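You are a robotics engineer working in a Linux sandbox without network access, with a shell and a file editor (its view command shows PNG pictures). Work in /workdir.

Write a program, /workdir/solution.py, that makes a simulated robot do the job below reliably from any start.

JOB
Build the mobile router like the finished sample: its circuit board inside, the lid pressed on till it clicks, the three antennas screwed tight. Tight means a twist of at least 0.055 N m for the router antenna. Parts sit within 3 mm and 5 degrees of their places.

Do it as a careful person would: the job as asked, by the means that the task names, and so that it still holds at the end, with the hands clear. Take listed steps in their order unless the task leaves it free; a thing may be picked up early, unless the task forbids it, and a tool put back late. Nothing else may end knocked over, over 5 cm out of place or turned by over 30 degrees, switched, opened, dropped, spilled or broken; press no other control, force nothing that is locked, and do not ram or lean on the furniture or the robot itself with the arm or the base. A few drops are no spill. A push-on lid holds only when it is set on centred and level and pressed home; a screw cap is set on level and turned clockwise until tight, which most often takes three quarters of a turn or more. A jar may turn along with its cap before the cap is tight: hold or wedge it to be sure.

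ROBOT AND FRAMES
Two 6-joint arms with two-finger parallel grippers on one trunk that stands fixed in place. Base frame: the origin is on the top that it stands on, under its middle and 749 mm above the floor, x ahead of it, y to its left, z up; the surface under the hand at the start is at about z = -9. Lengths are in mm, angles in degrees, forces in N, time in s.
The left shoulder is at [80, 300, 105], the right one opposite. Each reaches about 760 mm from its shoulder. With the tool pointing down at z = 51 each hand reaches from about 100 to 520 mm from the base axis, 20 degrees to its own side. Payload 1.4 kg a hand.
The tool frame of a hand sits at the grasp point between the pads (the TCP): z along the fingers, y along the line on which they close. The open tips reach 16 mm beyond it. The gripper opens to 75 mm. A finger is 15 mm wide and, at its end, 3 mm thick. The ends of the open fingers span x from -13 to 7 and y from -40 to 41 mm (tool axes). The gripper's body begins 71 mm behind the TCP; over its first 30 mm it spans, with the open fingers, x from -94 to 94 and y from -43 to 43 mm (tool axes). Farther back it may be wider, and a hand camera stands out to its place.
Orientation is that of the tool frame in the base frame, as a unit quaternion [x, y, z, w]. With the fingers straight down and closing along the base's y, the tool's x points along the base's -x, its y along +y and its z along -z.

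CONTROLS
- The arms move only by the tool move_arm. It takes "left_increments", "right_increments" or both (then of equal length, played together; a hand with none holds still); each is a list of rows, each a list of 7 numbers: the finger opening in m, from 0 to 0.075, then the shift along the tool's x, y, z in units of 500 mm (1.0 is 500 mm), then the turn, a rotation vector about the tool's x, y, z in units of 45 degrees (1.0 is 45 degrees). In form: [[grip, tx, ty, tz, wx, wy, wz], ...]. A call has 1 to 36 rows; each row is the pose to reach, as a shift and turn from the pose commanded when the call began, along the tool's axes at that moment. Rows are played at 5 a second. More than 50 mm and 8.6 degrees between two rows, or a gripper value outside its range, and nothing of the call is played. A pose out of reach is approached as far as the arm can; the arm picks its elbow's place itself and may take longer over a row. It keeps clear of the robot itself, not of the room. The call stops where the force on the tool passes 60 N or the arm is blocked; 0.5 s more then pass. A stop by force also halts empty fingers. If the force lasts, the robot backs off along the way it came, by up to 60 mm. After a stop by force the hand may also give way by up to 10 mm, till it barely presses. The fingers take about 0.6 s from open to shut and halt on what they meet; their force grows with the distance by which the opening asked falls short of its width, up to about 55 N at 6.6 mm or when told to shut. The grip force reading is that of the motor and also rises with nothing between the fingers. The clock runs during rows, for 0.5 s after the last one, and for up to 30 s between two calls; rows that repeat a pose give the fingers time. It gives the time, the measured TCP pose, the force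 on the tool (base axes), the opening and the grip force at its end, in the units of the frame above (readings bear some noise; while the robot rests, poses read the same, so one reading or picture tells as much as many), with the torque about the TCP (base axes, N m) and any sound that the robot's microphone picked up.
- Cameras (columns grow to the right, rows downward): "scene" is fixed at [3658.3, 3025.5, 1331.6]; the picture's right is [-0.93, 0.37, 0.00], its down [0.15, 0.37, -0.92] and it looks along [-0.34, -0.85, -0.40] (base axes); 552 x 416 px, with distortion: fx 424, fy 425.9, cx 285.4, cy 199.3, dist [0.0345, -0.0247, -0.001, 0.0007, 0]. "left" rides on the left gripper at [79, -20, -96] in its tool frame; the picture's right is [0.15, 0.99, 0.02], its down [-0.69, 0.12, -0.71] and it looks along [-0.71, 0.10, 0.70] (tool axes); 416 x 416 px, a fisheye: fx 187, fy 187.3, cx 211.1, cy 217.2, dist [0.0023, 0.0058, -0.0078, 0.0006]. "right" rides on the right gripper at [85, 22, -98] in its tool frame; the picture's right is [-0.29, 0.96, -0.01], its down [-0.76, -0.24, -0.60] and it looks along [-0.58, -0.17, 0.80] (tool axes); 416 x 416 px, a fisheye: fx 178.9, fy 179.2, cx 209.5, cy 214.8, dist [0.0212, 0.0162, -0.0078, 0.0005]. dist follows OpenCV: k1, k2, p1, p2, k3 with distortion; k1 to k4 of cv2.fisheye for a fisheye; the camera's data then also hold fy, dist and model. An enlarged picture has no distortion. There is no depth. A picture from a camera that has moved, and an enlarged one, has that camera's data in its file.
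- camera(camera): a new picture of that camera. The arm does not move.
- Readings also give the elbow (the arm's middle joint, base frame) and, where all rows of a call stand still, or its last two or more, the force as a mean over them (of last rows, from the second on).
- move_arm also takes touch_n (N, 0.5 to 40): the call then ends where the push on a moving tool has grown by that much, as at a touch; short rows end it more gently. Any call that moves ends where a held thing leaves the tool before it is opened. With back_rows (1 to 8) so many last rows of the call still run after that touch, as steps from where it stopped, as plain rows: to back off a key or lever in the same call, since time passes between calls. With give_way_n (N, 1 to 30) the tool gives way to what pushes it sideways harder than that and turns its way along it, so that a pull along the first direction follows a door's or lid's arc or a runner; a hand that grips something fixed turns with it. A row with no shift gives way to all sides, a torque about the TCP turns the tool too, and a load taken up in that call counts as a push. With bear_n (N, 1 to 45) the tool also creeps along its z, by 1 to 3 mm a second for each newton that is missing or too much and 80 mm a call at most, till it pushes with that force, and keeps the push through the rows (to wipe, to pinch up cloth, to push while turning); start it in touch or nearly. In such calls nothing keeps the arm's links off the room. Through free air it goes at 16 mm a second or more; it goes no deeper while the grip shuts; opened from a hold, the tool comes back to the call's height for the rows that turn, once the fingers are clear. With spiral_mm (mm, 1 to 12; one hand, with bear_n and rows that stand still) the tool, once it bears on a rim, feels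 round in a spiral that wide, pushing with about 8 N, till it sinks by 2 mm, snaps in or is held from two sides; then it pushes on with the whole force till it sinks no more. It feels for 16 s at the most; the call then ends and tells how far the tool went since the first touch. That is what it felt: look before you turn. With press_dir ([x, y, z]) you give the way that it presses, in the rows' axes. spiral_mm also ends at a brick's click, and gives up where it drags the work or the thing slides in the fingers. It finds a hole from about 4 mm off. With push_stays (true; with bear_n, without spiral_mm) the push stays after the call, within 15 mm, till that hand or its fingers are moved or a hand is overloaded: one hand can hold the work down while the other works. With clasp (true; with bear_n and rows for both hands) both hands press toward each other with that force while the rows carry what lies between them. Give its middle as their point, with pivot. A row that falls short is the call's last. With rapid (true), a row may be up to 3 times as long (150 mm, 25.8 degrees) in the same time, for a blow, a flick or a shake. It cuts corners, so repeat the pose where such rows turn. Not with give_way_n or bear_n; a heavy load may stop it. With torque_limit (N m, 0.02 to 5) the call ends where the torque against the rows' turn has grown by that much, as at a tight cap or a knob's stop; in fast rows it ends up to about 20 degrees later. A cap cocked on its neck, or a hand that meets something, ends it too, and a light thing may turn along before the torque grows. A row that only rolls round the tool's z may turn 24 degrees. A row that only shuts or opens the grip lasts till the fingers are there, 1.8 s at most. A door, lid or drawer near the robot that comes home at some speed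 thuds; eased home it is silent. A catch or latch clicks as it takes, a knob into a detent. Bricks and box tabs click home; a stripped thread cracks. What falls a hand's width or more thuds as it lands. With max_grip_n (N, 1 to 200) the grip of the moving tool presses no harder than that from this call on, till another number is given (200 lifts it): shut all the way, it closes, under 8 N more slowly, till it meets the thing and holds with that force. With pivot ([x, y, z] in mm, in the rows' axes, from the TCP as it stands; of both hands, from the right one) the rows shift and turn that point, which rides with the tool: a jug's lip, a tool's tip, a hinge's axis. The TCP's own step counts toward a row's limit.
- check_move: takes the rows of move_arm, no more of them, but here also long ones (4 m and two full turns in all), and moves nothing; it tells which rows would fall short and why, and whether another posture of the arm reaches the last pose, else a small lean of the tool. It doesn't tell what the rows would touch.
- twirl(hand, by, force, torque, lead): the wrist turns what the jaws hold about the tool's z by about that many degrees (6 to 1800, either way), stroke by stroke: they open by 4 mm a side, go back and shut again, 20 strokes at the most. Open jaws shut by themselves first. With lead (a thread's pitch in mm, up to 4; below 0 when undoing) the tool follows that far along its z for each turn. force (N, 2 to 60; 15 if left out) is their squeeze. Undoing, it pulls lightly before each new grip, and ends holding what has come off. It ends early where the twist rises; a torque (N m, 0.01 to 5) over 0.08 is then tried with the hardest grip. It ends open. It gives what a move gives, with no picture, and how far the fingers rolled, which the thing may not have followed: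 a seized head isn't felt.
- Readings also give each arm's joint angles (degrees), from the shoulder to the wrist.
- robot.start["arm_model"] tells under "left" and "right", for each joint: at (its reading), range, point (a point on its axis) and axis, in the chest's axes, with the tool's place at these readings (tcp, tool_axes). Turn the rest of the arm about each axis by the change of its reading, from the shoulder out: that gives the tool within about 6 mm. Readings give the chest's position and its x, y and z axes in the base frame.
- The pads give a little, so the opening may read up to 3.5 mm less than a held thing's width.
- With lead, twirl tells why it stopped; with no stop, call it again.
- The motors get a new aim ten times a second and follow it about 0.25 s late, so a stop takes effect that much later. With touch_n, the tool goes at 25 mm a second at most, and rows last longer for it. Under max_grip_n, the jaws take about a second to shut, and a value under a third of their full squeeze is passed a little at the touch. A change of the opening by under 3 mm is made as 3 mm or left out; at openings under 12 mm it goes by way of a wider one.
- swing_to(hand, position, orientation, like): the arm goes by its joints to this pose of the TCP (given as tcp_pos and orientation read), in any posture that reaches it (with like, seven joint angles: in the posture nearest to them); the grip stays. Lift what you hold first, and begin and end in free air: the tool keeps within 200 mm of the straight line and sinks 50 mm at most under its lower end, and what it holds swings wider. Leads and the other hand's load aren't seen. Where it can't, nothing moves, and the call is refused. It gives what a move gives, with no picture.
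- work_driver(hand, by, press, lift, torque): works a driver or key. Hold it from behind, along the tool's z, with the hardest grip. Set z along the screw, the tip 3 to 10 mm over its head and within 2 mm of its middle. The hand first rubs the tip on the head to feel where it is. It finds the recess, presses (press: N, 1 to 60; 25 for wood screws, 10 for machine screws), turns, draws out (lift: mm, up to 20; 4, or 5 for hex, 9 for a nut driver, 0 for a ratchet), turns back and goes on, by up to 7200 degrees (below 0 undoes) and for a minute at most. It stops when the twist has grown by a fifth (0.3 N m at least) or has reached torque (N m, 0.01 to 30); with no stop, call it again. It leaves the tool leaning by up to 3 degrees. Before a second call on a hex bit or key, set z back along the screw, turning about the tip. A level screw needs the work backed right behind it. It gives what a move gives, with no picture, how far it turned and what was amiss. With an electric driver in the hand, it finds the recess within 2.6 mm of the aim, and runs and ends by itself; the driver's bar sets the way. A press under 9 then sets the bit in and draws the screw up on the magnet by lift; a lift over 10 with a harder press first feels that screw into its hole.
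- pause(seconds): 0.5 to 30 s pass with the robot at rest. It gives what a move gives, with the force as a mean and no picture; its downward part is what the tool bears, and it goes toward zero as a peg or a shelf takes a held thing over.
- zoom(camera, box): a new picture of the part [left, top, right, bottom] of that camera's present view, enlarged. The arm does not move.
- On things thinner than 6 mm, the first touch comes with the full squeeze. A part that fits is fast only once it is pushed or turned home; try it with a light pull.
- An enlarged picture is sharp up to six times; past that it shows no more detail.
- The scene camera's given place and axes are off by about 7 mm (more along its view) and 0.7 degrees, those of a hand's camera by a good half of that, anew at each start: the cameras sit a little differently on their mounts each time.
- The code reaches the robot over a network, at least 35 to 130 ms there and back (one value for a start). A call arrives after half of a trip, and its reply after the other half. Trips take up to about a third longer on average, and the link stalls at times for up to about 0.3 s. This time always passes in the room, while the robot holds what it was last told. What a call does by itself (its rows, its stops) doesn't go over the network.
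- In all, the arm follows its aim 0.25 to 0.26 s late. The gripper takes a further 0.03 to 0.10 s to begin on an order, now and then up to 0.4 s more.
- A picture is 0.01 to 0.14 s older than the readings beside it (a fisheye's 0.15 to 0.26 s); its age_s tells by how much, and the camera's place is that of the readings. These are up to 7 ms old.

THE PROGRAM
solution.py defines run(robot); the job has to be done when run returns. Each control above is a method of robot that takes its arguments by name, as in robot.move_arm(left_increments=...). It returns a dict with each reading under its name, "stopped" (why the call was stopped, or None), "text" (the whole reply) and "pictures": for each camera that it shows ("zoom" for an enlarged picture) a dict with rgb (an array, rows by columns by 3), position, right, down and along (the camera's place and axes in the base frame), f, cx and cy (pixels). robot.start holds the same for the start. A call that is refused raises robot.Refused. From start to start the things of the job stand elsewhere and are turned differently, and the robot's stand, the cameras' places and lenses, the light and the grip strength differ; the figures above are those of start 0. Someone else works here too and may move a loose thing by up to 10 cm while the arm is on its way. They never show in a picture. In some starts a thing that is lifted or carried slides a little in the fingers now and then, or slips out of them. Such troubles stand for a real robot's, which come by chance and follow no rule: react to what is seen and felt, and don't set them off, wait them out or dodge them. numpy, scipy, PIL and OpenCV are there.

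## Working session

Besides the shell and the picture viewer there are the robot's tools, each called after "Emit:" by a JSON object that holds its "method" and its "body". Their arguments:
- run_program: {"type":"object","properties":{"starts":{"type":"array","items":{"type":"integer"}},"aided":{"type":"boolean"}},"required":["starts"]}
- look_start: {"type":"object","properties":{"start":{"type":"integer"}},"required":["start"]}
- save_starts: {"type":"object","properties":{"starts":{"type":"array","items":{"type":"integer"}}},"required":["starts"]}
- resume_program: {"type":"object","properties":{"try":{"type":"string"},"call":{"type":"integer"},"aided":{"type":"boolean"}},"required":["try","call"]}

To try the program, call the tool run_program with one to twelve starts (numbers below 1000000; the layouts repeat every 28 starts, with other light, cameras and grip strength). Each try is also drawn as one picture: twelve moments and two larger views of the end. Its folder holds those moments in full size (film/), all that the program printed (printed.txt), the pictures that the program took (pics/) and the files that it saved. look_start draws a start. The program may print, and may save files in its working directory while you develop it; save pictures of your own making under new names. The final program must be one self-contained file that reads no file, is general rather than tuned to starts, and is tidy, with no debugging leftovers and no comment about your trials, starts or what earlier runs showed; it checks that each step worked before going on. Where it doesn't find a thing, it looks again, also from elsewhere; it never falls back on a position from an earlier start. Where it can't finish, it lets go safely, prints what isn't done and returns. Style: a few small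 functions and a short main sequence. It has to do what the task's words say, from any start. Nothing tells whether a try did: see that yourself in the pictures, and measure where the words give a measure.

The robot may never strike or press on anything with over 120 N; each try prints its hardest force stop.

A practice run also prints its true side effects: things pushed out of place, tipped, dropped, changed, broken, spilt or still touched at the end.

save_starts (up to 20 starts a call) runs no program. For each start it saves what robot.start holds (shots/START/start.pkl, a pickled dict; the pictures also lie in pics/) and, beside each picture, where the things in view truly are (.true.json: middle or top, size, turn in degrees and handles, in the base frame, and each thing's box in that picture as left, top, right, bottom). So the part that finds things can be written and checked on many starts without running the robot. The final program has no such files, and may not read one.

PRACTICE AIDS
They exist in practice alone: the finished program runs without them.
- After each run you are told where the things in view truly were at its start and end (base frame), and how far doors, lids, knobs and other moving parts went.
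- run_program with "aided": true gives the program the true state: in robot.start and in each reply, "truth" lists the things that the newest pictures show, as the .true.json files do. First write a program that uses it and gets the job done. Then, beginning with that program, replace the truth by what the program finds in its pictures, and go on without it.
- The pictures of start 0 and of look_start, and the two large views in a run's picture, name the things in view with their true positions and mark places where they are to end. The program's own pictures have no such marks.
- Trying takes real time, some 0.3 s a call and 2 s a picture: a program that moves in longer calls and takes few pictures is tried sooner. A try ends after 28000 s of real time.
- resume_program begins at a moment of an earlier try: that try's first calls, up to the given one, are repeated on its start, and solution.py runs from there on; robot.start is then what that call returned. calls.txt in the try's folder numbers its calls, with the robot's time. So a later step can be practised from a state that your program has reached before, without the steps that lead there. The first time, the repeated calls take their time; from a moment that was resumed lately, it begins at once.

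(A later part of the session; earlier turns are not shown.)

```bash
cd /workdir && cat src/50_arm.py src/60_bench.py
```

```text
# ---------------------------------------------------------------- one arm

class Arm:
    """Moves a hand to true poses, making up for the joints' offsets, sag, backlash and friction."""

    def __init__(self, robot, side, belief):
        self.robot, self.side, self.belief = robot, side, belief
        self.offsets = belief.add([0] * 6, [2.2] * 6)
        self.sag = belief.add([0, .13, .15, 1, 1, 0], [0, .15, .15, .4, .4, 0])
        self.jitter = belief.add([0] * 6, [.12] * 6)
        self.footing = belief.add([0, 0, 0, 0, -.8, 0], [2, 2, 2, .3, .4, 0])
        self.bracket = belief.add([0] * 6, [3, 3, 3, .35, .35, .35])
        self.lens = robot.start["pictures"][side]
        axes = Rotation.from_matrix(np.transpose([self.lens[key] for key in ("right", "down", "along")]))
        self.aim = self.motors = self.motors_in(robot.start)
        self.mount = inv(forward(side, self.aim)) @ pose(axes.as_matrix(), self.lens["position"])
        self.grip, self.heard = 75., ""
        self.barred = []  # postures that the robot has refused
        self.load = self.hold = None  # what the fingers hold, and its place in the tool frame
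        self.read(robot.start)

    def motors_in(self, reply):
        rotation = Rotation.from_quat(reply[self.side + "_orientation"]).as_matrix()
        return inverse(self.side, pose(rotation, reply[self.side + "_tcp_pos"]))

    def read(self, reply):
        motors = self.motors_in(reply)
        self.belief.fade(self.jitter, .9 * np.exp(-norm(motors - self.motors) / 30), .12)
        self.reply, self.motors, self.width = reply, motors, reply[self.side + "_width"]
        self.q = motors - BACKLASH * ((self.aim - motors) / (.7 * FRICTION)).clip(-1, 1)
        self.weight = gravity_load(self.side, self.q)
        self.heard += reply["text"]

    def base(self, x):
        return shift(*SHOULDER[self.side]) @ from_twist(x[self.footing]) @ shift(*-SHOULDER[self.side])

    def tool(self, x=None):
        x = self.belief.x if x is None else x
        return self.base(x) @ forward(self.side, self.q + x[self.offsets] + x[self.jitter] + x[self.sag] * self.weight)

    def eye(self, x=None):
        """The camera's pose in the tool frame."""
        return self.mount @ from_twist((self.belief.x if x is None else x)[self.bracket])

    def error_at(self, q):
        x = self.belief.x
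        return x[self.offsets] + x[self.jitter] + x[self.sag] * gravity_load(self.side, q)

    def joints_for(self, tool):
        q = inverse(self.side, inv(self.base(self.belief.x)) @ tool)
        return q - self.error_at(q - self.belief.x[self.offsets])

    def tool_at(self, q):
        return self.base(self.belief.x) @ forward(self.side, q + self.error_at(q))

    def slack(self, tool):
        """Degrees that the tightest joint has left at this pose; below zero it is out of reach."""
        q = self.joints_for(tool)
        return min([*(q - JOINT_MIN), *(JOINT_MAX - q), *(abs(q - refused).max() - 7 for refused in self.barred)])

    def between(self, start, end, step=1.):
        """Joint angles on the way to end, no farther apart than so many of the longest rows."""
        move = twist(inv(forward(self.side, start)) @ forward(self.side, end))
        size = max(norm(move[:3]) / 40, norm(move[3:]) / 7, abs(end - start).max() / 6.5)
        return list(np.linspace(start, end, int(size / step) + 2)[1:])

    def rows(self, aims):
        """The argument that has the robot go through these joint angles."""
        back = inv(forward(self.side, self.aim))
        moves = [twist(back @ forward(self.side, aim)) / ROW_UNITS for aim in aims]
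        return {self.side + "_increments": [[self.grip / 1000, *move.tolist()] for move in moves]}

    def play(self, aims, **options):
        """Commands these joint angles in turn."""
        aims = [aim for start, end in zip([self.aim, *aims], aims) for aim in self.between(start, end)]
        for first in range(0, len(aims), 20):
            part = aims[first:first + 20]
            reply = self.robot.move_arm(**self.rows(part), **options)
            self.aim = np.array(part[-1])
            self.read(reply)
            problem = reply["stopped"]
            if short := re.search(r"out of reach\D*(\d+)", reply["text"]):
                problem = "out of reach"
                self.barred += part[int(short[1]) - 1:][:1]
            if self.load and (self.width < 6 or "left the tool" in reply["text"]):
                problem, self.load = f"the {self.load.name} slipped out", None
            if problem:
                self.aim = self.motors
                raise Trouble(f"the {self.side} arm stopped: {problem}")

    def regain(self):
        """Makes the present pose the commanded one, which a call that fell short leaves unknown."""
        here = forward(self.side, self.motors)
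        reply = self.robot.swing_to(hand=self.side, position=here[:3, 3].tolist(),
                                    orientation=Rotation.from_matrix(here[:3, :3]).as_quat().tolist())
        self.aim = self.motors
        self.read(reply)

    def admits(self, tool):
        """Whether the robot, which keeps clear of itself, lets the hand come down to this pose."""
        q = self.joints_for(tool)
        aim = q + 1.5 * friction(self.joints_for(shift(z=15) @ tool), q)
        return "no clear posture" not in self.robot.check_move(**self.rows([aim]))["text"]

    def back_out(self):
        """Takes the hand up, edging aside if it has come up against the robot's own body."""
        tool = forward(self.side, self.motors)
        for aside in [(0, 0, 0), *around(4, 8), *around(12, 8)]:
            aims = [self.raised(inverse(self.side, shift(*aside) @ tool), height) for height in range(20, 181, 20)]
            if "short by" not in self.robot.check_move(**self.rows(aims))["text"]:
                break
        self.play(aims)
        self.regain()

    def within_limits(self, q):
        """These joint angles with the tool leaning outward, about its tips, as far as the wrist needs."""
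        tool = forward(self.side, q)
        pivot = flat(*(tool @ TIPS)[:3, 3], q[0])
        for lean in range(2, 60, 2):
            if q[3] <= JOINT_MAX[3] and q[2] >= JOINT_MIN[2]:
                break
            q = inverse(self.side, pivot @ turn("y", -lean) @ inv(pivot) @ tool)
        return np.clip(q, JOINT_MIN, JOINT_MAX)

    def raised(self, q, height):
        """These joint angles with the tool lifted to a height."""
        while (missing := height - forward(self.side, q)[2, 3]) > 3:
            q, last = self.within_limits(inverse(self.side, shift(z=min(missing, 50)) @ forward(self.side, q))), q
            if abs(q - last).max() < .2 or q[1] == JOINT_MIN[1]:
                break
        return q

    def follow(self, path, speed=.8, rest=3):
        """Goes through these joint angles, leading each moving joint by its friction."""
        aims = []
        for start, end in zip([self.q, *path], path):
            aims += [q + BIAS + friction(start, end) for q in self.between(start, end, speed)]
        self.play(aims + aims[-1:] * rest)

    def glide(self, goal, speed=.5):
        """Goes to a pose in a straight line."""
        start = self.tool()
        move = twist(inv(start) @ goal)
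        shares = np.linspace(0, 1, int(max(norm(move[:3]) / 10, norm(move[3:]) / 5)) + 2)[1:]
        path = [self.within_limits(self.joints_for(start @ from_twist(move * share))) for share in shares]
        self.follow(path, speed, rest=2)

    def nudge(self, goal, point):
        """One small step that brings a point of the tool nearer to where it would be at the goal."""
        def miss(q):
            reached, wanted = self.tool_at(q) @ point, goal @ point
            return np.r_[(reached - wanted)[:3, 3], twist(reached @ inv(wanted))[3:]] / [.15, .15, 1.2, .8, .8, .2]
        jacobian = derivative(miss, self.q)
        step = -solve(jacobian.T @ jacobian + np.diag([30, 8, 30, 1, 1, 1]), jacobian.T @ miss(self.q))
        jacobian *= abs(step) > [.15, .2, .2, .05, .05, .12]
        step = -solve(jacobian.T @ jacobian + np.diag([10, 4, 10, 1, 1, 1]), jacobian.T @ miss(self.q))
        way = np.sign(step)
        lead = np.clip((self.aim - BIAS - self.q) * way, FRICTION - .15, FRICTION + .6)
        self.play([self.q + BIAS + .85 * step + way * lead] * 2)

    def dip(self, depth, newtons):
        """Lowers the hand against such a force by the shoulder alone, which hardly strays sideways."""
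        reach = norm(self.tool()[:2, 3] - SHOULDER[self.side][:2]) - 20
        rest = self.q + BIAS
        angles = np.linspace(0, np.degrees(depth / reach) + newtons * reach / 1000 / STIFFNESS[1], 9)
        self.play([rest, *(rest + np.eye(6)[1] * (FRICTION[1] + angle) for angle in angles)])

    def bearing(self, q, newtons):
        """The command that makes the finger tips bear straight down with this force."""
        lever = np.degrees(derivative(lambda angles: (forward(self.side, angles) @ TIPS)[2:3, 3], q)[0])
        return q + BIAS - newtons * lever / 1000 / STIFFNESS

    def bear_along(self, tools, newtons):
        """Goes through these poses while bearing down."""
        path = [self.joints_for(tool) for tool in tools]
        aims = [self.bearing(end, newtons) + friction(start, end) for start, end in zip(path, path[1:])]
        self.play(aims + aims[-1:])

    def wind(self, tools, newtons):
        """Turns clockwise through these poses while bearing down; gives the twist (N m) that it then meets."""
        self.bear_along(tools, newtons)
        by_lag, by_reading = (self.aim - self.q)[5] * STIFFNESS[5], self.reply[self.side + "_ft_torque"][2]
        return (by_lag + by_reading) / 2 - IDLE_TWIST

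    def ramp(self, aim, rows):
        self.play([*np.linspace(self.aim, aim, rows + 1)[1:], aim])

    def relax(self):
        self.ramp(self.q + BIAS, 1)

    def set_grip(self, opening, force=200):
        self.grip = float(opening)
        self.play([self.aim] * 2, max_grip_n=force)

    def picture(self, points=None, margin=0):
        """The whole fisheye view, or an enlarged one of these points of the camera's frame."""
        if points is None:
            picture = self.robot.camera(camera=self.side)["pictures"][self.side]
        else:
            pixels = project(self.lens, points).clip(20, 396)
            low, high = pixels.min(0) - margin, pixels.max(0) + margin
            half = np.clip((high - low).max() / 2, 32, 140)
            middle = ((low + high) / 2).clip(half, 416 - half)
            corners = [int(value) for value in (*(middle - half), *(middle + half))]
            picture = self.robot.zoom(camera=self.side, box=corners)["pictures"]["zoom"]
        return dict(picture, soft=cv2.GaussianBlur(picture["rgb"].astype("f4"), (0, 0), .7))


# ---------------------------------------------------------------- finding and measuring things

class Thing:
    """Something on the table. Its face (length, width, height, colour key) is what a search looks for."""

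    def __init__(self, belief, name, shape, face, plinth=0, seat=None):
        self.belief, self.name, self.shape, self.face, self.seat = belief, name, shape, face, seat
        self.state = belief.add([0, 0, 0], [0, 0, 0])  # ahead, left, yaw
        self.perch = belief.add([plinth, 0, 0], [plinth / 4, 0, 0])  # height, pitch, roll: none if it lies on the table
        self.found = self.askew = False

    def place(self, x=None):
        """The matrix that takes its model to where it is, at its real size."""
        x = self.belief.x if x is None else x
        (ahead, left, yaw), (height, pitch, roll) = x[self.state], x[self.perch]
        return flat(ahead, left, x[self.belief.table] + height, yaw) @ turn("y", pitch) @ turn("x", roll) @ self.belief.sized(x)

    def bulk(self):
        length, width, height, key = self.face
        return self.shape + box(0, 0, length, width, 0, min(height, 10), key)

    def assume(self, place, doubt, askew=False):
        yaw, pitch, roll = Rotation.from_matrix(rigid(place)[:3, :3]).as_euler("ZYX", degrees=True)
        self.belief.forget(self.state, [*place[:2, 3], yaw], doubt)
        if askew or self.askew:
            perch = np.array([place[2, 3] - self.belief.x[self.belief.table], pitch, roll])
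            self.belief.forget(self.perch, perch * askew, doubt * askew)
        self.askew = askew


def mirrored(arm, q):
    """Joint angles given for the right arm, for either arm."""
    return np.array(q, float) * ([-1, 1, 1, 1, -1, -1] if arm.side == "left" else 1)


class Bench:
    """The two arms and the things before them."""

    def __init__(self, robot):
        self.belief = belief = Belief()
        self.arms = [Arm(robot, side, belief) for side in ("left", "right")]
        self.sample = Thing(belief, "sample", SAMPLE, (124, 58, 48, LIGHT), plinth=25)
        self.router = Thing(belief, "shell", SHELL + PINS, (124, 58, 10, GREY))
        self.board = Thing(belief, "board", BOARD, (112, 46, 2, GREEN), seat=BOARD_SEAT)
        self.lid = Thing(belief, "lid", LID, (124, 58, 14, LIGHT), seat=LID_SEAT + 1.5)
        self.holder = Thing(belief, "holder", HOLDER + antennas(SOCKETS, SOCKET_SEAT), (130, 40, 20, WOOD))
        self.antenna = Thing(belief, "antenna", ANTENNA, (9, 9, 9, BLACK))
        self.stray = Thing(belief, "fallen antenna", ANTENNA.moved(LYING), (82, 14, 7, BLACK - LIGHT))
        self.sockets, self.studs = list(SOCKETS), []  # where antennas stand, in the holder and on the router
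        self.things = [self.sample, self.board, self.lid, self.holder, self.router]
        self.fixtures = FIXTURES

    def carrier(self, thing):
        return next((arm for arm in self.arms if arm.load is thing), None)

    def clicked(self):
        return any(sound in arm.heard for arm in self.arms for sound in ("snap", "click"))

    def camera(self, arm, x=None):
        """The matrix from a camera's frame, in the models' units, to the base frame."""
        return arm.tool(x) @ arm.eye(x) @ self.belief.sized(x)

    def held(self, arm):
        """The matrix that takes the model of an arm's load to where it is."""
        return arm.tool() @ arm.hold @ self.belief.sized()

    def hand(self, arm):
        """The pieces of a hand, and its load, in its camera's frame."""
        pieces = [PALM, *(shape.moved(shift(y=sign * arm.width / 2)) for sign, shape in FINGERS.items())]
        pieces += [arm.load.shape.moved(arm.hold @ self.belief.sized())] if arm.load else []
        return [piece.moved(inv(arm.eye() @ self.belief.sized())) for piece in pieces]

    def blockers(self, arm, thing):
        """What may hide a thing from this arm's camera."""
        others = [other for other in self.things if other.found and other is not thing]
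        shapes = [other.shape.moved(inv(self.camera(arm)) @ other.place()) for other in others]
        return joined(shapes + self.hand(arm)[:3 if arm.load is thing else 4]).hulls

    def calibrate_camera(self, arm):
        """Finds how the camera sits on the hand, from its view of the fingers."""
        for opening in (20, 75):
            arm.set_grip(opening)
            shape, at = fingers(arm.width), inv(arm.eye())
            picture = arm.picture(apply(at, shape.edges[shape.edges[:, 0, 2] > -25, 0]), 10)
            found = max((fit(picture, Shape(shape.edges), at @ shift(x, y), [3, 3, 3, .4, .4, .4])
                         for x in (-4, 0, 4) for y in (-5, -2.5, 0, 2.5, 5)), key=lambda result: result.points)
            if found.score > .4:
                self.belief.update(lambda x: inv(arm.eye(x)), found)

    def in_sight(self, arm, thing):
        at = inv(self.camera(arm)) @ thing.place()
        central = unit(at[:3, 3])[2] > .72 and norm(at[:3, 3]) < 480
        return central and Outline(arm.lens, thing.shape, at, self.blockers(arm, thing)).share > .8

    def view(self, arm, thing):
        """A thing's pose in a camera's frame, as a function of the belief's state."""
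        return lambda x: inv(self.camera(arm, x)) @ thing.place(x)

    def look(self, arm, thing, widely=False):
        """Measures a thing in an enlarged picture; False if it isn't where it was believed to be."""
        predict, blockers = self.view(arm, thing), self.blockers(arm, thing)
        at, doubt = predict(self.belief.x), self.belief.doubt(predict) + widely * np.array([8, 8, 0, 0, 0, 4])
        spans = np.minimum(2.5 * doubt + [2, 2, 0, 0, 0, 0], [30, 30, 12, 0, 0, 10])
        picture = arm.picture(apply(at, thing.shape.edges[:, 0]), 4 + 180 * spans.max() / norm(at[:3, 3]))
        if arm.load:
            blank_out(picture, self.hand(arm)[-1])
        leeway = 3 * doubt + [2, 2, 1, .5, .5, 1]
        found = fit(picture, thing.shape, at, leeway, blockers, (5, 4, 3, 2, 2))
        in_view = widely or not arm.load or Outline(picture, thing.shape, at, blockers).share > .7
        if in_view:
            swept = fit(picture, thing.shape, sweep(picture, thing.shape, at, spans, blockers), leeway, blockers)
            found = swept if swept.score > found.score + .05 else found
            found = rocked(picture, thing.shape, found, blockers, .04 if doubt[3] > .7 else .12)
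        if found.score < .55 or found.points < 15:
            return False
        sure = found.score > .78 and found.points > 150
        for suspect, doubt in ((thing.state, .1), (thing.state, 15 * in_view), (arm.offsets, 1.5 * sure)):
            self.belief.loosen(suspect, doubt)
            if self.belief.update(predict, found):
                return True
        return False

    def measure(self, arm, shape, place, spans, thing):
        """Fits a shape, which belongs to thing, in all six freedoms; gives its place and the fit's score."""
        camera, blockers = self.camera(arm), self.blockers(arm, thing)
        at = inv(camera) @ place
        picture = arm.picture(apply(at, shape.edges[:, 0]), 12)
        found = fit(picture, shape, at, np.add(spans, .5), blockers)
        if found.score < .8:
            swept = fit(picture, shape, sweep(picture, shape, at, spans, blockers), np.add(spans, .5), blockers)
            found = best_fit([found, swept])
        return camera @ found.pose, found.score

    def spot(self, arm, picture, thing):
        """Seeks a thing all over a fisheye picture, and checks the likely places in enlarged ones."""
        camera, table, blockers = self.camera(arm), self.belief.x[self.belief.table], self.blockers(arm, thing)
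        fits = []
        for place in rectangles([(picture, camera)], thing.face, table):
            thing.assume(place, 50)
            start = sweep(picture, thing.shape, inv(camera) @ thing.place(), (7.5, 7.5, 0, 0, 0, 4), blockers)
            fits.append(fit(picture, thing.shape, start, (8, 8, 12, 2, 2, 5), blockers, (5, 4, 3, 2, 2)))
        for found in sorted(fits, key=lambda result: -result.score)[:2]:
            thing.assume(camera @ found.pose, 50)
            taken = any(other.found and norm((other.place() - thing.place())[:2, 3]) < 45 for other in self.things)
            if found.score > .45 and unit(found.pose[:3, 3])[2] > .6 and not taken:
                thing.found = not (thing is self.lid and has_antennas(picture, found.pose, blockers))
                thing.found = thing.found and self.confirm(arm, thing, found.pose, blockers)
            if thing.found:
                return

    def confirm(self, arm, thing, at, blockers):
        """Checks in an enlarged picture that a thing is there, and which way round."""
        starts = [at, at @ turn("z", 180)]
        picture = arm.picture(np.concatenate([apply(start, thing.shape.edges[:, 0]) for start in starts]), 8)
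        starts = [sweep(picture, thing.shape, start, (5, 5, 5, 0, 0, 2.5), blockers) for start in starts]
        found = best_fit(fit(picture, thing.shape, start, (6, 6, 7, 3.5, 3.5, 4), blockers) for start in starts)
        found = rocked(picture, thing.shape, found, blockers)
        thing.assume(self.camera(arm) @ found.pose, 50)
        plain = Outline(picture, thing.shape, found.pose, blockers).share > .6
        return plain and found.score > .6 and self.belief.update(self.view(arm, thing), found)

    def spot_askew(self, arm, picture, thing):
        """Seeks a part that has fallen onto another thing and lies tilted."""
        camera, blockers, fits = self.camera(arm), self.blockers(arm, thing), []
        for place in rectangles([(picture, camera)], thing.face, self.belief.x[self.belief.table] + 12):
            for roll, pitch in itertools.product(range(-45, 46, 15), (-14, 0, 14)):
                start = inv(camera) @ place @ self.belief.sized() @ turn("x", roll) @ turn("y", pitch)
                start = sweep(picture, thing.shape, start, (12, 12, 0, 0, 0, 8), blockers)
                fits.append(fit(picture, thing.shape, start, (8, 8, 12, 8, 8, 8), blockers, (4, 3, 2, 2)))
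        for found in sorted(fits, key=lambda result: -result.score * min(result.points, 80))[:3]:
            place, score = self.measure(arm, thing.shape, camera @ found.pose, (4, 4, 8, 6, 6, 4), thing)
            if score > .72 and found.points > 60 and place[2, 3] < 30:
                thing.assume(place, 3, askew=True)
                thing.found = self.look(arm, thing)
                return

    def scan(self, arm):
        """Looks for all that is missing from where the arm is, and measures what else is in sight."""
        picture = arm.picture()
        for piece in self.hand(arm):
            blank_out(picture, piece)
        for thing in self.things:
            if not thing.found and not self.carrier(thing):
                self.spot(arm, picture, thing)
            elif thing.found and self.in_sight(arm, thing):
                self.look(arm, thing)
        return picture

    def find_sign(self, views):
        """Adds the sign that leans over the table, with what stands behind it, to the fixtures."""
        def score(place):
            fits = [fit(picture, SIGN, inv(camera) @ place, (10, 10, 3, .5, .5, 2), (), (5, 3, 2)) for picture, camera in views]
            return np.mean([found.score for found in fits])
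        places = rectangles(views, (322, 112, 4, GREY), self.belief.x[self.belief.table])
        places = [place for place in places if place[:2, 1] @ place[:2, 3] > 250]
        if places:
            self.fixtures += SIGN_SPACE.moved(max(places, key=score))


def has_antennas(picture, lid, blockers):
    outline = Outline(picture, antennas(STUDS, ANTENNA_SEAT - LID_SEAT), lid, blockers)
    if len(outline.edges) < 12:
        return False
    offsets, clarity = outline.offsets(3)
    return np.mean(clarity * (abs(offsets) < 1.5)) > .4
```

```bash
cd /workdir && cat src/70_moving.py src/80_handling.py
```

```text
# ---------------------------------------------------------------- keeping clear of things

HAND = joined([space((-97, 10), (-46, 46), (-101, -71), 14), space((58, 96), (-25, 25), (-125, -85), 19),
               space((-79, -9), (-35, 35), (-170, -120), 25)])
FIN = loft([rectangle(7 - length / 2, width / 2, length, width, z) for z, length, width in
            ((-60, 102, 25), (-40, 78, 20), (-20, 54, 12), (0, 30, 6), (16, 11, 3))], LIGHT, gap=11).edges[:, 0]
WRIST = space((-85, 35), (-38, 38), (-104, 31), 35).edges[:, 0]
FOREARM = space((-30, 30), (-35, 35), (-245, 0), 35).edges[:, 0]
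UPPER_ARM = space((-39, 39), (-45, 45), (0, 264)) + space((-50, 50), (-38, 38), (-46, 46))
# Where the robot doesn't let an arm go: round its pole, the arms' feet and the other, parked arm.
GUARDED = {side: joined([rod(0, 0, [(64, -50), (64, 51)], LIGHT, gap=999), space((-20, 20), (-20, 20), (45, 700)),
                         rod(60, y, [(56, -50), (56, 80)], LIGHT, gap=999), space((-80, 280), (-.84 * y, -2 * y), (-50, 500))]
                        + [space((12, 108), (foot - 120, foot + 120), (-50, 59)) for foot in (y, -y)])
           for side, (_, y, _) in SHOULDER.items()}


def distance(points, hulls):
    return min((points @ planes[:, :3].T + planes[:, 3]).max(1).min() for planes in hulls)


def obstacles(bench, *left_out):
    things = [thing for thing in bench.things if thing.found and thing not in left_out]
    return bench.fixtures.hulls + [planes for thing in things for planes in thing.bulk().moved(thing.place()).hulls]


@functools.cache
def hand_points(opening):
    return np.concatenate([HAND.edges[:, 0]] + [(FIN + (0, opening / 2, 0)) * (1, sign, 1) for sign in (-1, 1)])


def gaps(arm, q, opening, hulls, load=np.zeros((0, 3))):
    """How far an arm at these joint angles, with its load's points, keeps from the hulls and from the robot itself."""
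    upper, fore, wrist, tool = links(arm.side, q)
    hand = np.r_[apply(tool, hand_points(round(opening))), apply(wrist, WRIST)]
    points = np.r_[hand, apply(fore, FOREARM)]
    outer = distance(apply(arm.tool_at(q) @ inv(tool), np.r_[points, apply(tool, load)]), hulls)
    return outer, min(distance(points, GUARDED[arm.side].hulls), distance(apply(inv(upper), hand), UPPER_ARM.hulls))


def clearance(bench, arm):
    """A function that tells how far an arm, as it is loaded now, would keep from everything at given joint angles."""
    load = apply(arm.hold @ bench.belief.sized(), arm.load.bulk().edges[::4, 0]) if arm.load else np.zeros((0, 3))
    hulls = obstacles(bench)
    return lambda q: min(gaps(arm, q, max(arm.width, arm.grip), hulls, load))


def travel(bench, arm, goal):
    """Goes to these joint angles by the lowest route that keeps the arm and its load clear."""
    clear, routes = clearance(bench, arm), []
    enough = np.clip(min(clear(arm.q), clear(goal)) - 1, 8, 22)
    middle = (arm.q + goal) / 2
    start, midway, end = (forward(arm.side, q) for q in (arm.q, middle, goal))
    vias = [middle, arm.within_limits(inverse(arm.side, pose(midway[:3, :3], (start + end)[:3, 3] / 2)))]
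    vias += [np.r_[middle[0], posture, middle[4:]] for posture in ((-5, 115, 70), (10, 100, 70))]
    for height, via in itertools.product(range(0, 290, 28), vias):
        over = [arm.raised(q, height) for q in (arm.q, via, goal)]
        gap = min(map(clear, arm.between(over[0], over[1], .8) + arm.between(over[1], over[2], .8)))
        routes.append((gap - height / 100, over))
        if gap > enough:
            break
    else:
        over = max(routes, key=lambda route: route[0])[1]
    rise, fall = ([arm.raised(q, z) for z in np.arange(*(forward(arm.side, at)[2, 3] for at in (q, top)), 25)[1:]]
                  for q, top in ((arm.q, over[0]), (goal, over[2])))
    path = [arm.q, *rise, *over, *fall[::-1], goal]
    arm.follow([q for last, q in zip(path, path[1:]) if abs(q - last).max() > .01] or [goal])


def park(bench, arm):
    travel(bench, arm, mirrored(arm, (-25, -25, 118, 84, 0, 0)))


def visit(bench, arm, tool):
    """Brings a hand to a pose, or as near as it reaches, with the other arm out of the way."""
    for other in bench.arms:
        if other is not arm and mirrored(other, other.q)[0] > -20:
            park(bench, other)
    travel(bench, arm, arm.within_limits(arm.joints_for(tool)))


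def align(arm, goal, point, tolerance, watch=lambda: None):
    """Nudges the hand until a point of the tool is within tolerance sideways; tells whether it came near.

    goal() gives the tool's pose, which watch() may correct before each step.
    """
    for attempt in range(16):
        watch()
        wanted, reached = goal() @ point, arm.tool() @ point
        off, turned = (reached - wanted)[:3, 3], twist(reached @ inv(wanted))[3:]
        if max(norm(off[:2]) / tolerance, norm(turned * [.35, .35, 1]) / tolerance, abs(off[2]) / 1.5) < 1 + attempt / 10:
            return True
        arm.nudge(goal(), point)
    return norm(off[:2]) < 6 and off[2] < 4


# ---------------------------------------------------------------- searching

VIEWS = [(-8, -8, 84, 84, 0, 0), (32, -14, 96, 84, 0, 0), (62, -8, 90, 84, 0, -25), (65, -25, 110, 84, 0, 0),
         (15, -25, 110, 84, 0, 0)]
MORE_VIEWS = [(0, 0, 72, 84, 0, 0), (-20, -5, 82, 84, 0, 0), (5, 10, 55, 80, 0, 0), (25, 0, 72, 84, 0, -60),
              (45, 10, 55, 84, 0, 0), (50, 0, 75, 84, 0, 70), (55, -8, 90, 84, 0, -80), (40, -30, 110, 84, 0, 0),
              (-20, -25, 115, 84, 0, 0)]


def survey(bench):
    """Calibrates both cameras and arms, and finds the things on the way, without reaching out."""
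    for arm in bench.arms:
        arm.follow([arm.q - (0, 10, 0, 0, 0, 0), np.r_[arm.q[0], -14, 96, 84, 0, 0], mirrored(arm, (-5, -25, 118, 84, 0, 0))])
        bench.calibrate_camera(arm)
    shots = []
    for arm in bench.arms:
        for view in VIEWS:
            arm.follow([mirrored(arm, view)])
            shots.append((bench.scan(arm), copy.copy(arm)))
        park(bench, arm)
    bench.find_sign([(picture, rigid(bench.camera(arm))) for picture, arm in shots])
    find_all(bench)


def find_all(bench):
    """Looks for whatever is lost, from one viewpoint after another."""
    for thing in [thing for thing in bench.things if not bench.carrier(thing)]:
        last_seen = thing.place()[:3, 3]
        views = [(arm, mirrored(arm, view)) for view in VIEWS + MORE_VIEWS for arm in bench.arms]
        views.sort(key=lambda view: norm(apply(view[0].tool_at(view[1]), (-60, 0, 0))[:2] - last_seen[:2]))
        for arm, view in views:
            if not thing.found and clearance(bench, arm)(view) > 10:
                visit(bench, arm, arm.tool_at(view))
                picture = bench.scan(arm)
                if not thing.found and thing in (bench.board, bench.lid, bench.router):
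                    bench.spot_askew(arm, picture, thing)
        if not thing.found and thing is not bench.sample:
            raise Trouble(f"the {thing.name} is nowhere to be seen")


def see(bench, arm, thing):
    if not (bench.look(arm, thing) or bench.look(arm, thing, widely=True)):
        thing.found = False
        raise Trouble(f"the {thing.name} is not where it was")


# ---------------------------------------------------------------- grasping and carrying

# grasps: poses of the finger tips on a part, with their merit; clear: how far above those they are free of it
Grip = namedtuple("Grip", "grasps opening width force clear")
Plan = namedtuple("Plan", "ease arm grasp")


def grasps_at(points, yaws, leans=(0, 12, -12, 25, -25)):
    return [(shift(*point) @ turn("z", yaw) @ DOWN @ turn("y", lean), 1 - abs(lean) / 80 - index / 20)
            for index, point in enumerate(points) for yaw in yaws for lean in leans]


def across(height):
    """Grasps across the lid or the shell, best where they leave the camera a view past its end."""
    return [grasp for way, yaw in ((1, 0), (-1, 180))
            for grasp in grasps_at([(way * x, 0, height) for x in (-18, 0, 18, -38, 38)], [yaw])]


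BOARD_GRIP = Grip(grasps_at([(0, -8, 5.5), (0, -4, 8), (0, -12, 8)], (90, -90)), 42, 28, 35, 17)
LID_GRIP = Grip(across(4) + [(grasp, merit / 3) for grasp, merit in across(8.5)], 75, 58, 30, 22)
SHELL_GRIP = Grip(across(2.5), 75, 58, 35, 34)
PRESS = Grip(grasps_at([(0, -3, ANTENNA_SEAT)], (0, 180, 90, -30, 30, 150, 210), (0, 12, -12)), 0, 0, 0, 0)
ANTENNA_GRIP = Grip([], 30, 14, 30, 34)
SCREW_GRIP = Grip([], 28, 14, 50, 30)
STRAY_GRIP = Grip(grasps_at([(10, 0, 3.5)], [0], (32, 20)) + grasps_at([(10, 0, 3.5)], [180], (-32, -20)), 30, 14, 30, 18)


def tool_for(place, grasp):
    return rigid(place @ grasp) @ inv(TIPS)


def ease(arm, tool, rise, opening, hulls):
    """How well a hand can work at a pose and up to rise above it: 1 is amply, below 0 not at all."""
    slack = min(arm.slack(tool), arm.slack(shift(z=rise) @ tool)) / 5
    if slack < 0:
        return slack
    postures = [arm.joints_for(shift(z=z) @ tool) for z in (0, rise)]
    outer, inner = np.min([gaps(arm, q, opening, hulls) for q in postures], 0)
    inner = min(inner, max(-20, 1.5 * (135 - postures[0][2])))  # a tightly folded elbow is as bad
    return min(1, slack, (outer - 2) / 12, max((inner + 8) / 30, (inner + 25) / 900))


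def grasp_options(bench, thing, grip, beside):
    """The ways to grasp a thing; beside is what the hand must keep clear of on the thing itself."""
    hulls, plans = obstacles(bench, thing) + beside.moved(thing.place()).hulls, []
    for arm, (grasp, merit) in itertools.product([arm for arm in bench.arms if not arm.load], grip.grasps):
        tool = tool_for(thing.place(), grasp)
        easy = ease(arm, tool, grip.clear, grip.opening, hulls)
        if easy > 0 and (gaps(arm, arm.joints_for(tool), grip.opening, hulls)[1] > 20 or arm.admits(tool)):
            plans.append(Plan(easy * (merit - abs(arm.joints_for(tool)[5]) / 2000), arm, grasp))
    return plans


def pick_plans(bench, thing, grip, beside=Shape()):
    """The ways to grasp a thing, the easiest first. If there is none, its place is in doubt."""
    plans = grasp_options(bench, thing, grip, beside)
    if not plans:
        thing.found = False
        raise Trouble(f"no hand can get at the {thing.name}")
    return sorted(plans, key=lambda plan: -plan.ease)


def carry_plan(plans, place, rise, opening, hulls):
    """The one of these ways to pick a part that also serves best to put it at a place."""
    best = Plan(-1, None, None)
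    for limit, arm, grasp in plans:
        if limit > best.ease:
            plan = Plan(min(limit, ease(arm, tool_for(place, grasp), rise, opening, hulls)), arm, grasp)
            best = max(best, plan, key=lambda option: option.ease)
    return best


def take(bench, arm, thing, grasp, grip):
    """Comes down on a thing, watching it all the way, and closes the hand."""
    def goal(height):
        return lambda: tool_for(thing.place() @ shift(z=height), grasp)
    arm.grip = grip.opening
    visit(bench, arm, goal(grip.clear + 22)())
    see(bench, arm, thing)
    for height, tolerance in ((grip.clear, 2), (0, 1)):
        arm.glide(goal(height)())
        if not align(arm, goal(height), TIPS, tolerance, lambda: see(bench, arm, thing)):
            arm.barred.append(arm.q)
            raise Trouble(f"something keeps the hand from the {thing.name}")
    close_on(bench, arm, grip)


def close_on(bench, arm, grip):
    arm.relax()
    arm.set_grip(0, grip.force)
    if not -5 < arm.width / bench.belief.x[bench.belief.scale] - grip.width < 3:
        raise Trouble(f"the {arm.side} fingers missed")


def pick(bench, plan, thing, grip):
    arm = plan.arm
    take(bench, arm, thing, plan.grasp, grip)
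    arm.load, arm.hold, thing.found = thing, rigid(inv(arm.tool()) @ thing.place()), False
    if thing.askew:
        top = max(rectangle(0, 0, *thing.face[:2], 0), key=lambda corner: apply(thing.place(), corner)[2])
        arm.glide(flat(*apply(thing.place(), top), heading(thing.place()[:, 0])) @ shift(*-top) @ inv(arm.hold), .2)
    arm.glide(shift(z=14) @ arm.tool())
    check_hold(bench, arm)


def measure_hold(bench, arm):
    """Measures how the load sits in the fingers, where it may have slid; False if that can't be made out."""
    for spans in ((4, 4, 3, 3, 3, 2), (12, 12, 12, 9, 9, 6)):
        place, score = bench.measure(arm, arm.load.shape, bench.held(arm), spans, arm.load)
        if score > (.38 if arm.load in (bench.antenna, bench.stray) else .62):
            arm.hold = rigid(inv(arm.tool()) @ place)
            return True
    return score > .48 and abs(twist(inv(place) @ bench.held(arm))).max() < 1  # unmoved, though glare hides some of it


def check_hold(bench, arm):
    if not measure_hold(bench, arm):
        raise Trouble(f"the {arm.load.name} sits askew in the fingers")
    if arm.load.seat and (inv(arm.hold) @ TIPS)[2, 3] > 11.5:
        raise Trouble(f"the {arm.load.name} has slid to the finger tips")


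def let_go(arm, opening, rise):
    arm.load = None
    arm.relax()
    arm.set_grip(opening)
    arm.glide(shift(z=rise) @ arm.tool())


def set_down(bench, arm, place):
    """Puts the load on the table."""
    thing = arm.load
    visit(bench, arm, shift(z=14) @ rigid(place) @ inv(arm.hold))
    measure_hold(bench, arm)
    arm.glide(shift(z=-1) @ rigid(place) @ inv(arm.hold), .2)
    thing.assume(arm.tool() @ arm.hold, 3)
    thing.found = True
    let_go(arm, min(75, arm.width + 16), 50)
    see(bench, arm, thing)


@functools.cache
def footprint(length, width):
    return box(0, 0, length, width, 3, 4, LIGHT, gap=12).edges[:, 0]


def room(thing, place, hulls):
    return distance(apply(place, footprint(*thing.face[:2])), hulls)


def touch(bench, arm, thing, grasp):
    """Sets the shut fingers lightly on a thing."""
    def goal(height):
        return shift(z=height) @ tool_for(thing.place(), grasp)
    arm.grip = 0
    visit(bench, arm, goal(30))
    see(bench, arm, thing)
    arm.glide(goal(7))
    align(arm, lambda: goal(7), TIPS, 2, lambda: see(bench, arm, thing))
    arm.glide(goal(0), .2)


def drag_out(bench, thing, grip):
    """If a part lies where it can hardly be grasped, draws it out from under the shut fingers' tips."""
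    hulls = obstacles(bench, thing)

    def graspable(place):
        return max(ease(arm, tool_for(place, grasp), grip.clear, grip.opening, hulls)
                   for arm in bench.arms for grasp, _ in grip.grasps)

    def gain(way):
        place = shift(*way) @ thing.place()
        return min(room(thing, place, hulls) / 12, graspable(place))

    def top(x, y):
        return max([2.5] + [z for z in np.arange(2.5, 32, .5) if distance(np.array([[x, y, z]]), thing.shape.hulls) < .1])
    if thing.askew or graspable(thing.place()) > .05:
        return
    way = max(around(30, 12) + around(50, 12), key=gain)
    pads = grasps_at([(x, -8, top(x, -8)) for x in (0, -39, 44)], range(0, 360, 30))
    _, arm, grasp = pick_plans(bench, thing, PRESS._replace(grasps=pads), PINS if thing is bench.router else Shape())[0]
    touch(bench, arm, thing, grasp)
    start = arm.tool()
    arm.bear_along([shift(*way * share) @ start for share in np.linspace(-.3, 1, 14).clip(0)], 8)
    thing.assume(shift(*(arm.tool() - start)[:2, 3]) @ thing.place(), 8)
    arm.glide(shift(z=40) @ arm.tool())
    see(bench, arm, thing)


def free_places(bench, thing):
    """Places on the table with room for a thing, the nearest first."""
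    x, y, yaw = bench.belief.x[thing.state]
    table, hulls = bench.belief.x[bench.belief.table], obstacles(bench, thing)
    grid = np.array(list(itertools.product(range(160, 401, 24), range(-360, 450, 24), range(-180, 180, 30))))
    for ahead, left, turned in grid[np.argsort(norm((grid - (x, y, 0)) * (1, 1, .6), axis=1))]:
        place = flat(ahead, left, table, yaw + turned) @ bench.belief.sized()
        if room(thing, place, hulls) > 22:
            yield place


def best_move(bench, plans, suits):
    """The nearest free place for the router that suits well, else the best one, and how to carry it there."""
    hulls, best = obstacles(bench, bench.router), (0, None, None)
    for count, place in enumerate(free_places(bench, bench.router)):
        worth = suits(place)
        if worth > best[0]:
            plan = carry_plan(plans, place, 15, SHELL_GRIP.opening, hulls)
            best = max(best, (min(worth, 2 * plan.ease / plans[0].ease), place, plan), key=lambda move: move[0])
        if best[0] > .95 - count / 4000:
            break
    return best


def bring_router(bench, suits):
    """Moves the router, if need be, to where suits(place) says that the next step can be done with ease."""
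    router = bench.router

    def shared(place):
        hulls = obstacles(bench, router)
        return min(max(ease(arm, tool_for(place, grasp), 15, SHELL_GRIP.opening, hulls)
                       for grasp, merit in SHELL_GRIP.grasps if merit == 1) for arm in bench.arms)
    for _ in range(3):
        present = suits(router.place())
        if present > .5:
            return
        drag_out(bench, router, SHELL_GRIP)
        plans = pick_plans(bench, router, SHELL_GRIP)
        worth, place, plan = best_move(bench, plans, suits)
        if worth < .5 and len({plan.arm for plan in plans}) < 2:
            worth, place, plan = best_move(bench, plans, shared)
        if place is None or worth < present + .15:
            return
        pick(bench, plan, router, SHELL_GRIP)
        set_down(bench, plan.arm, place)
```

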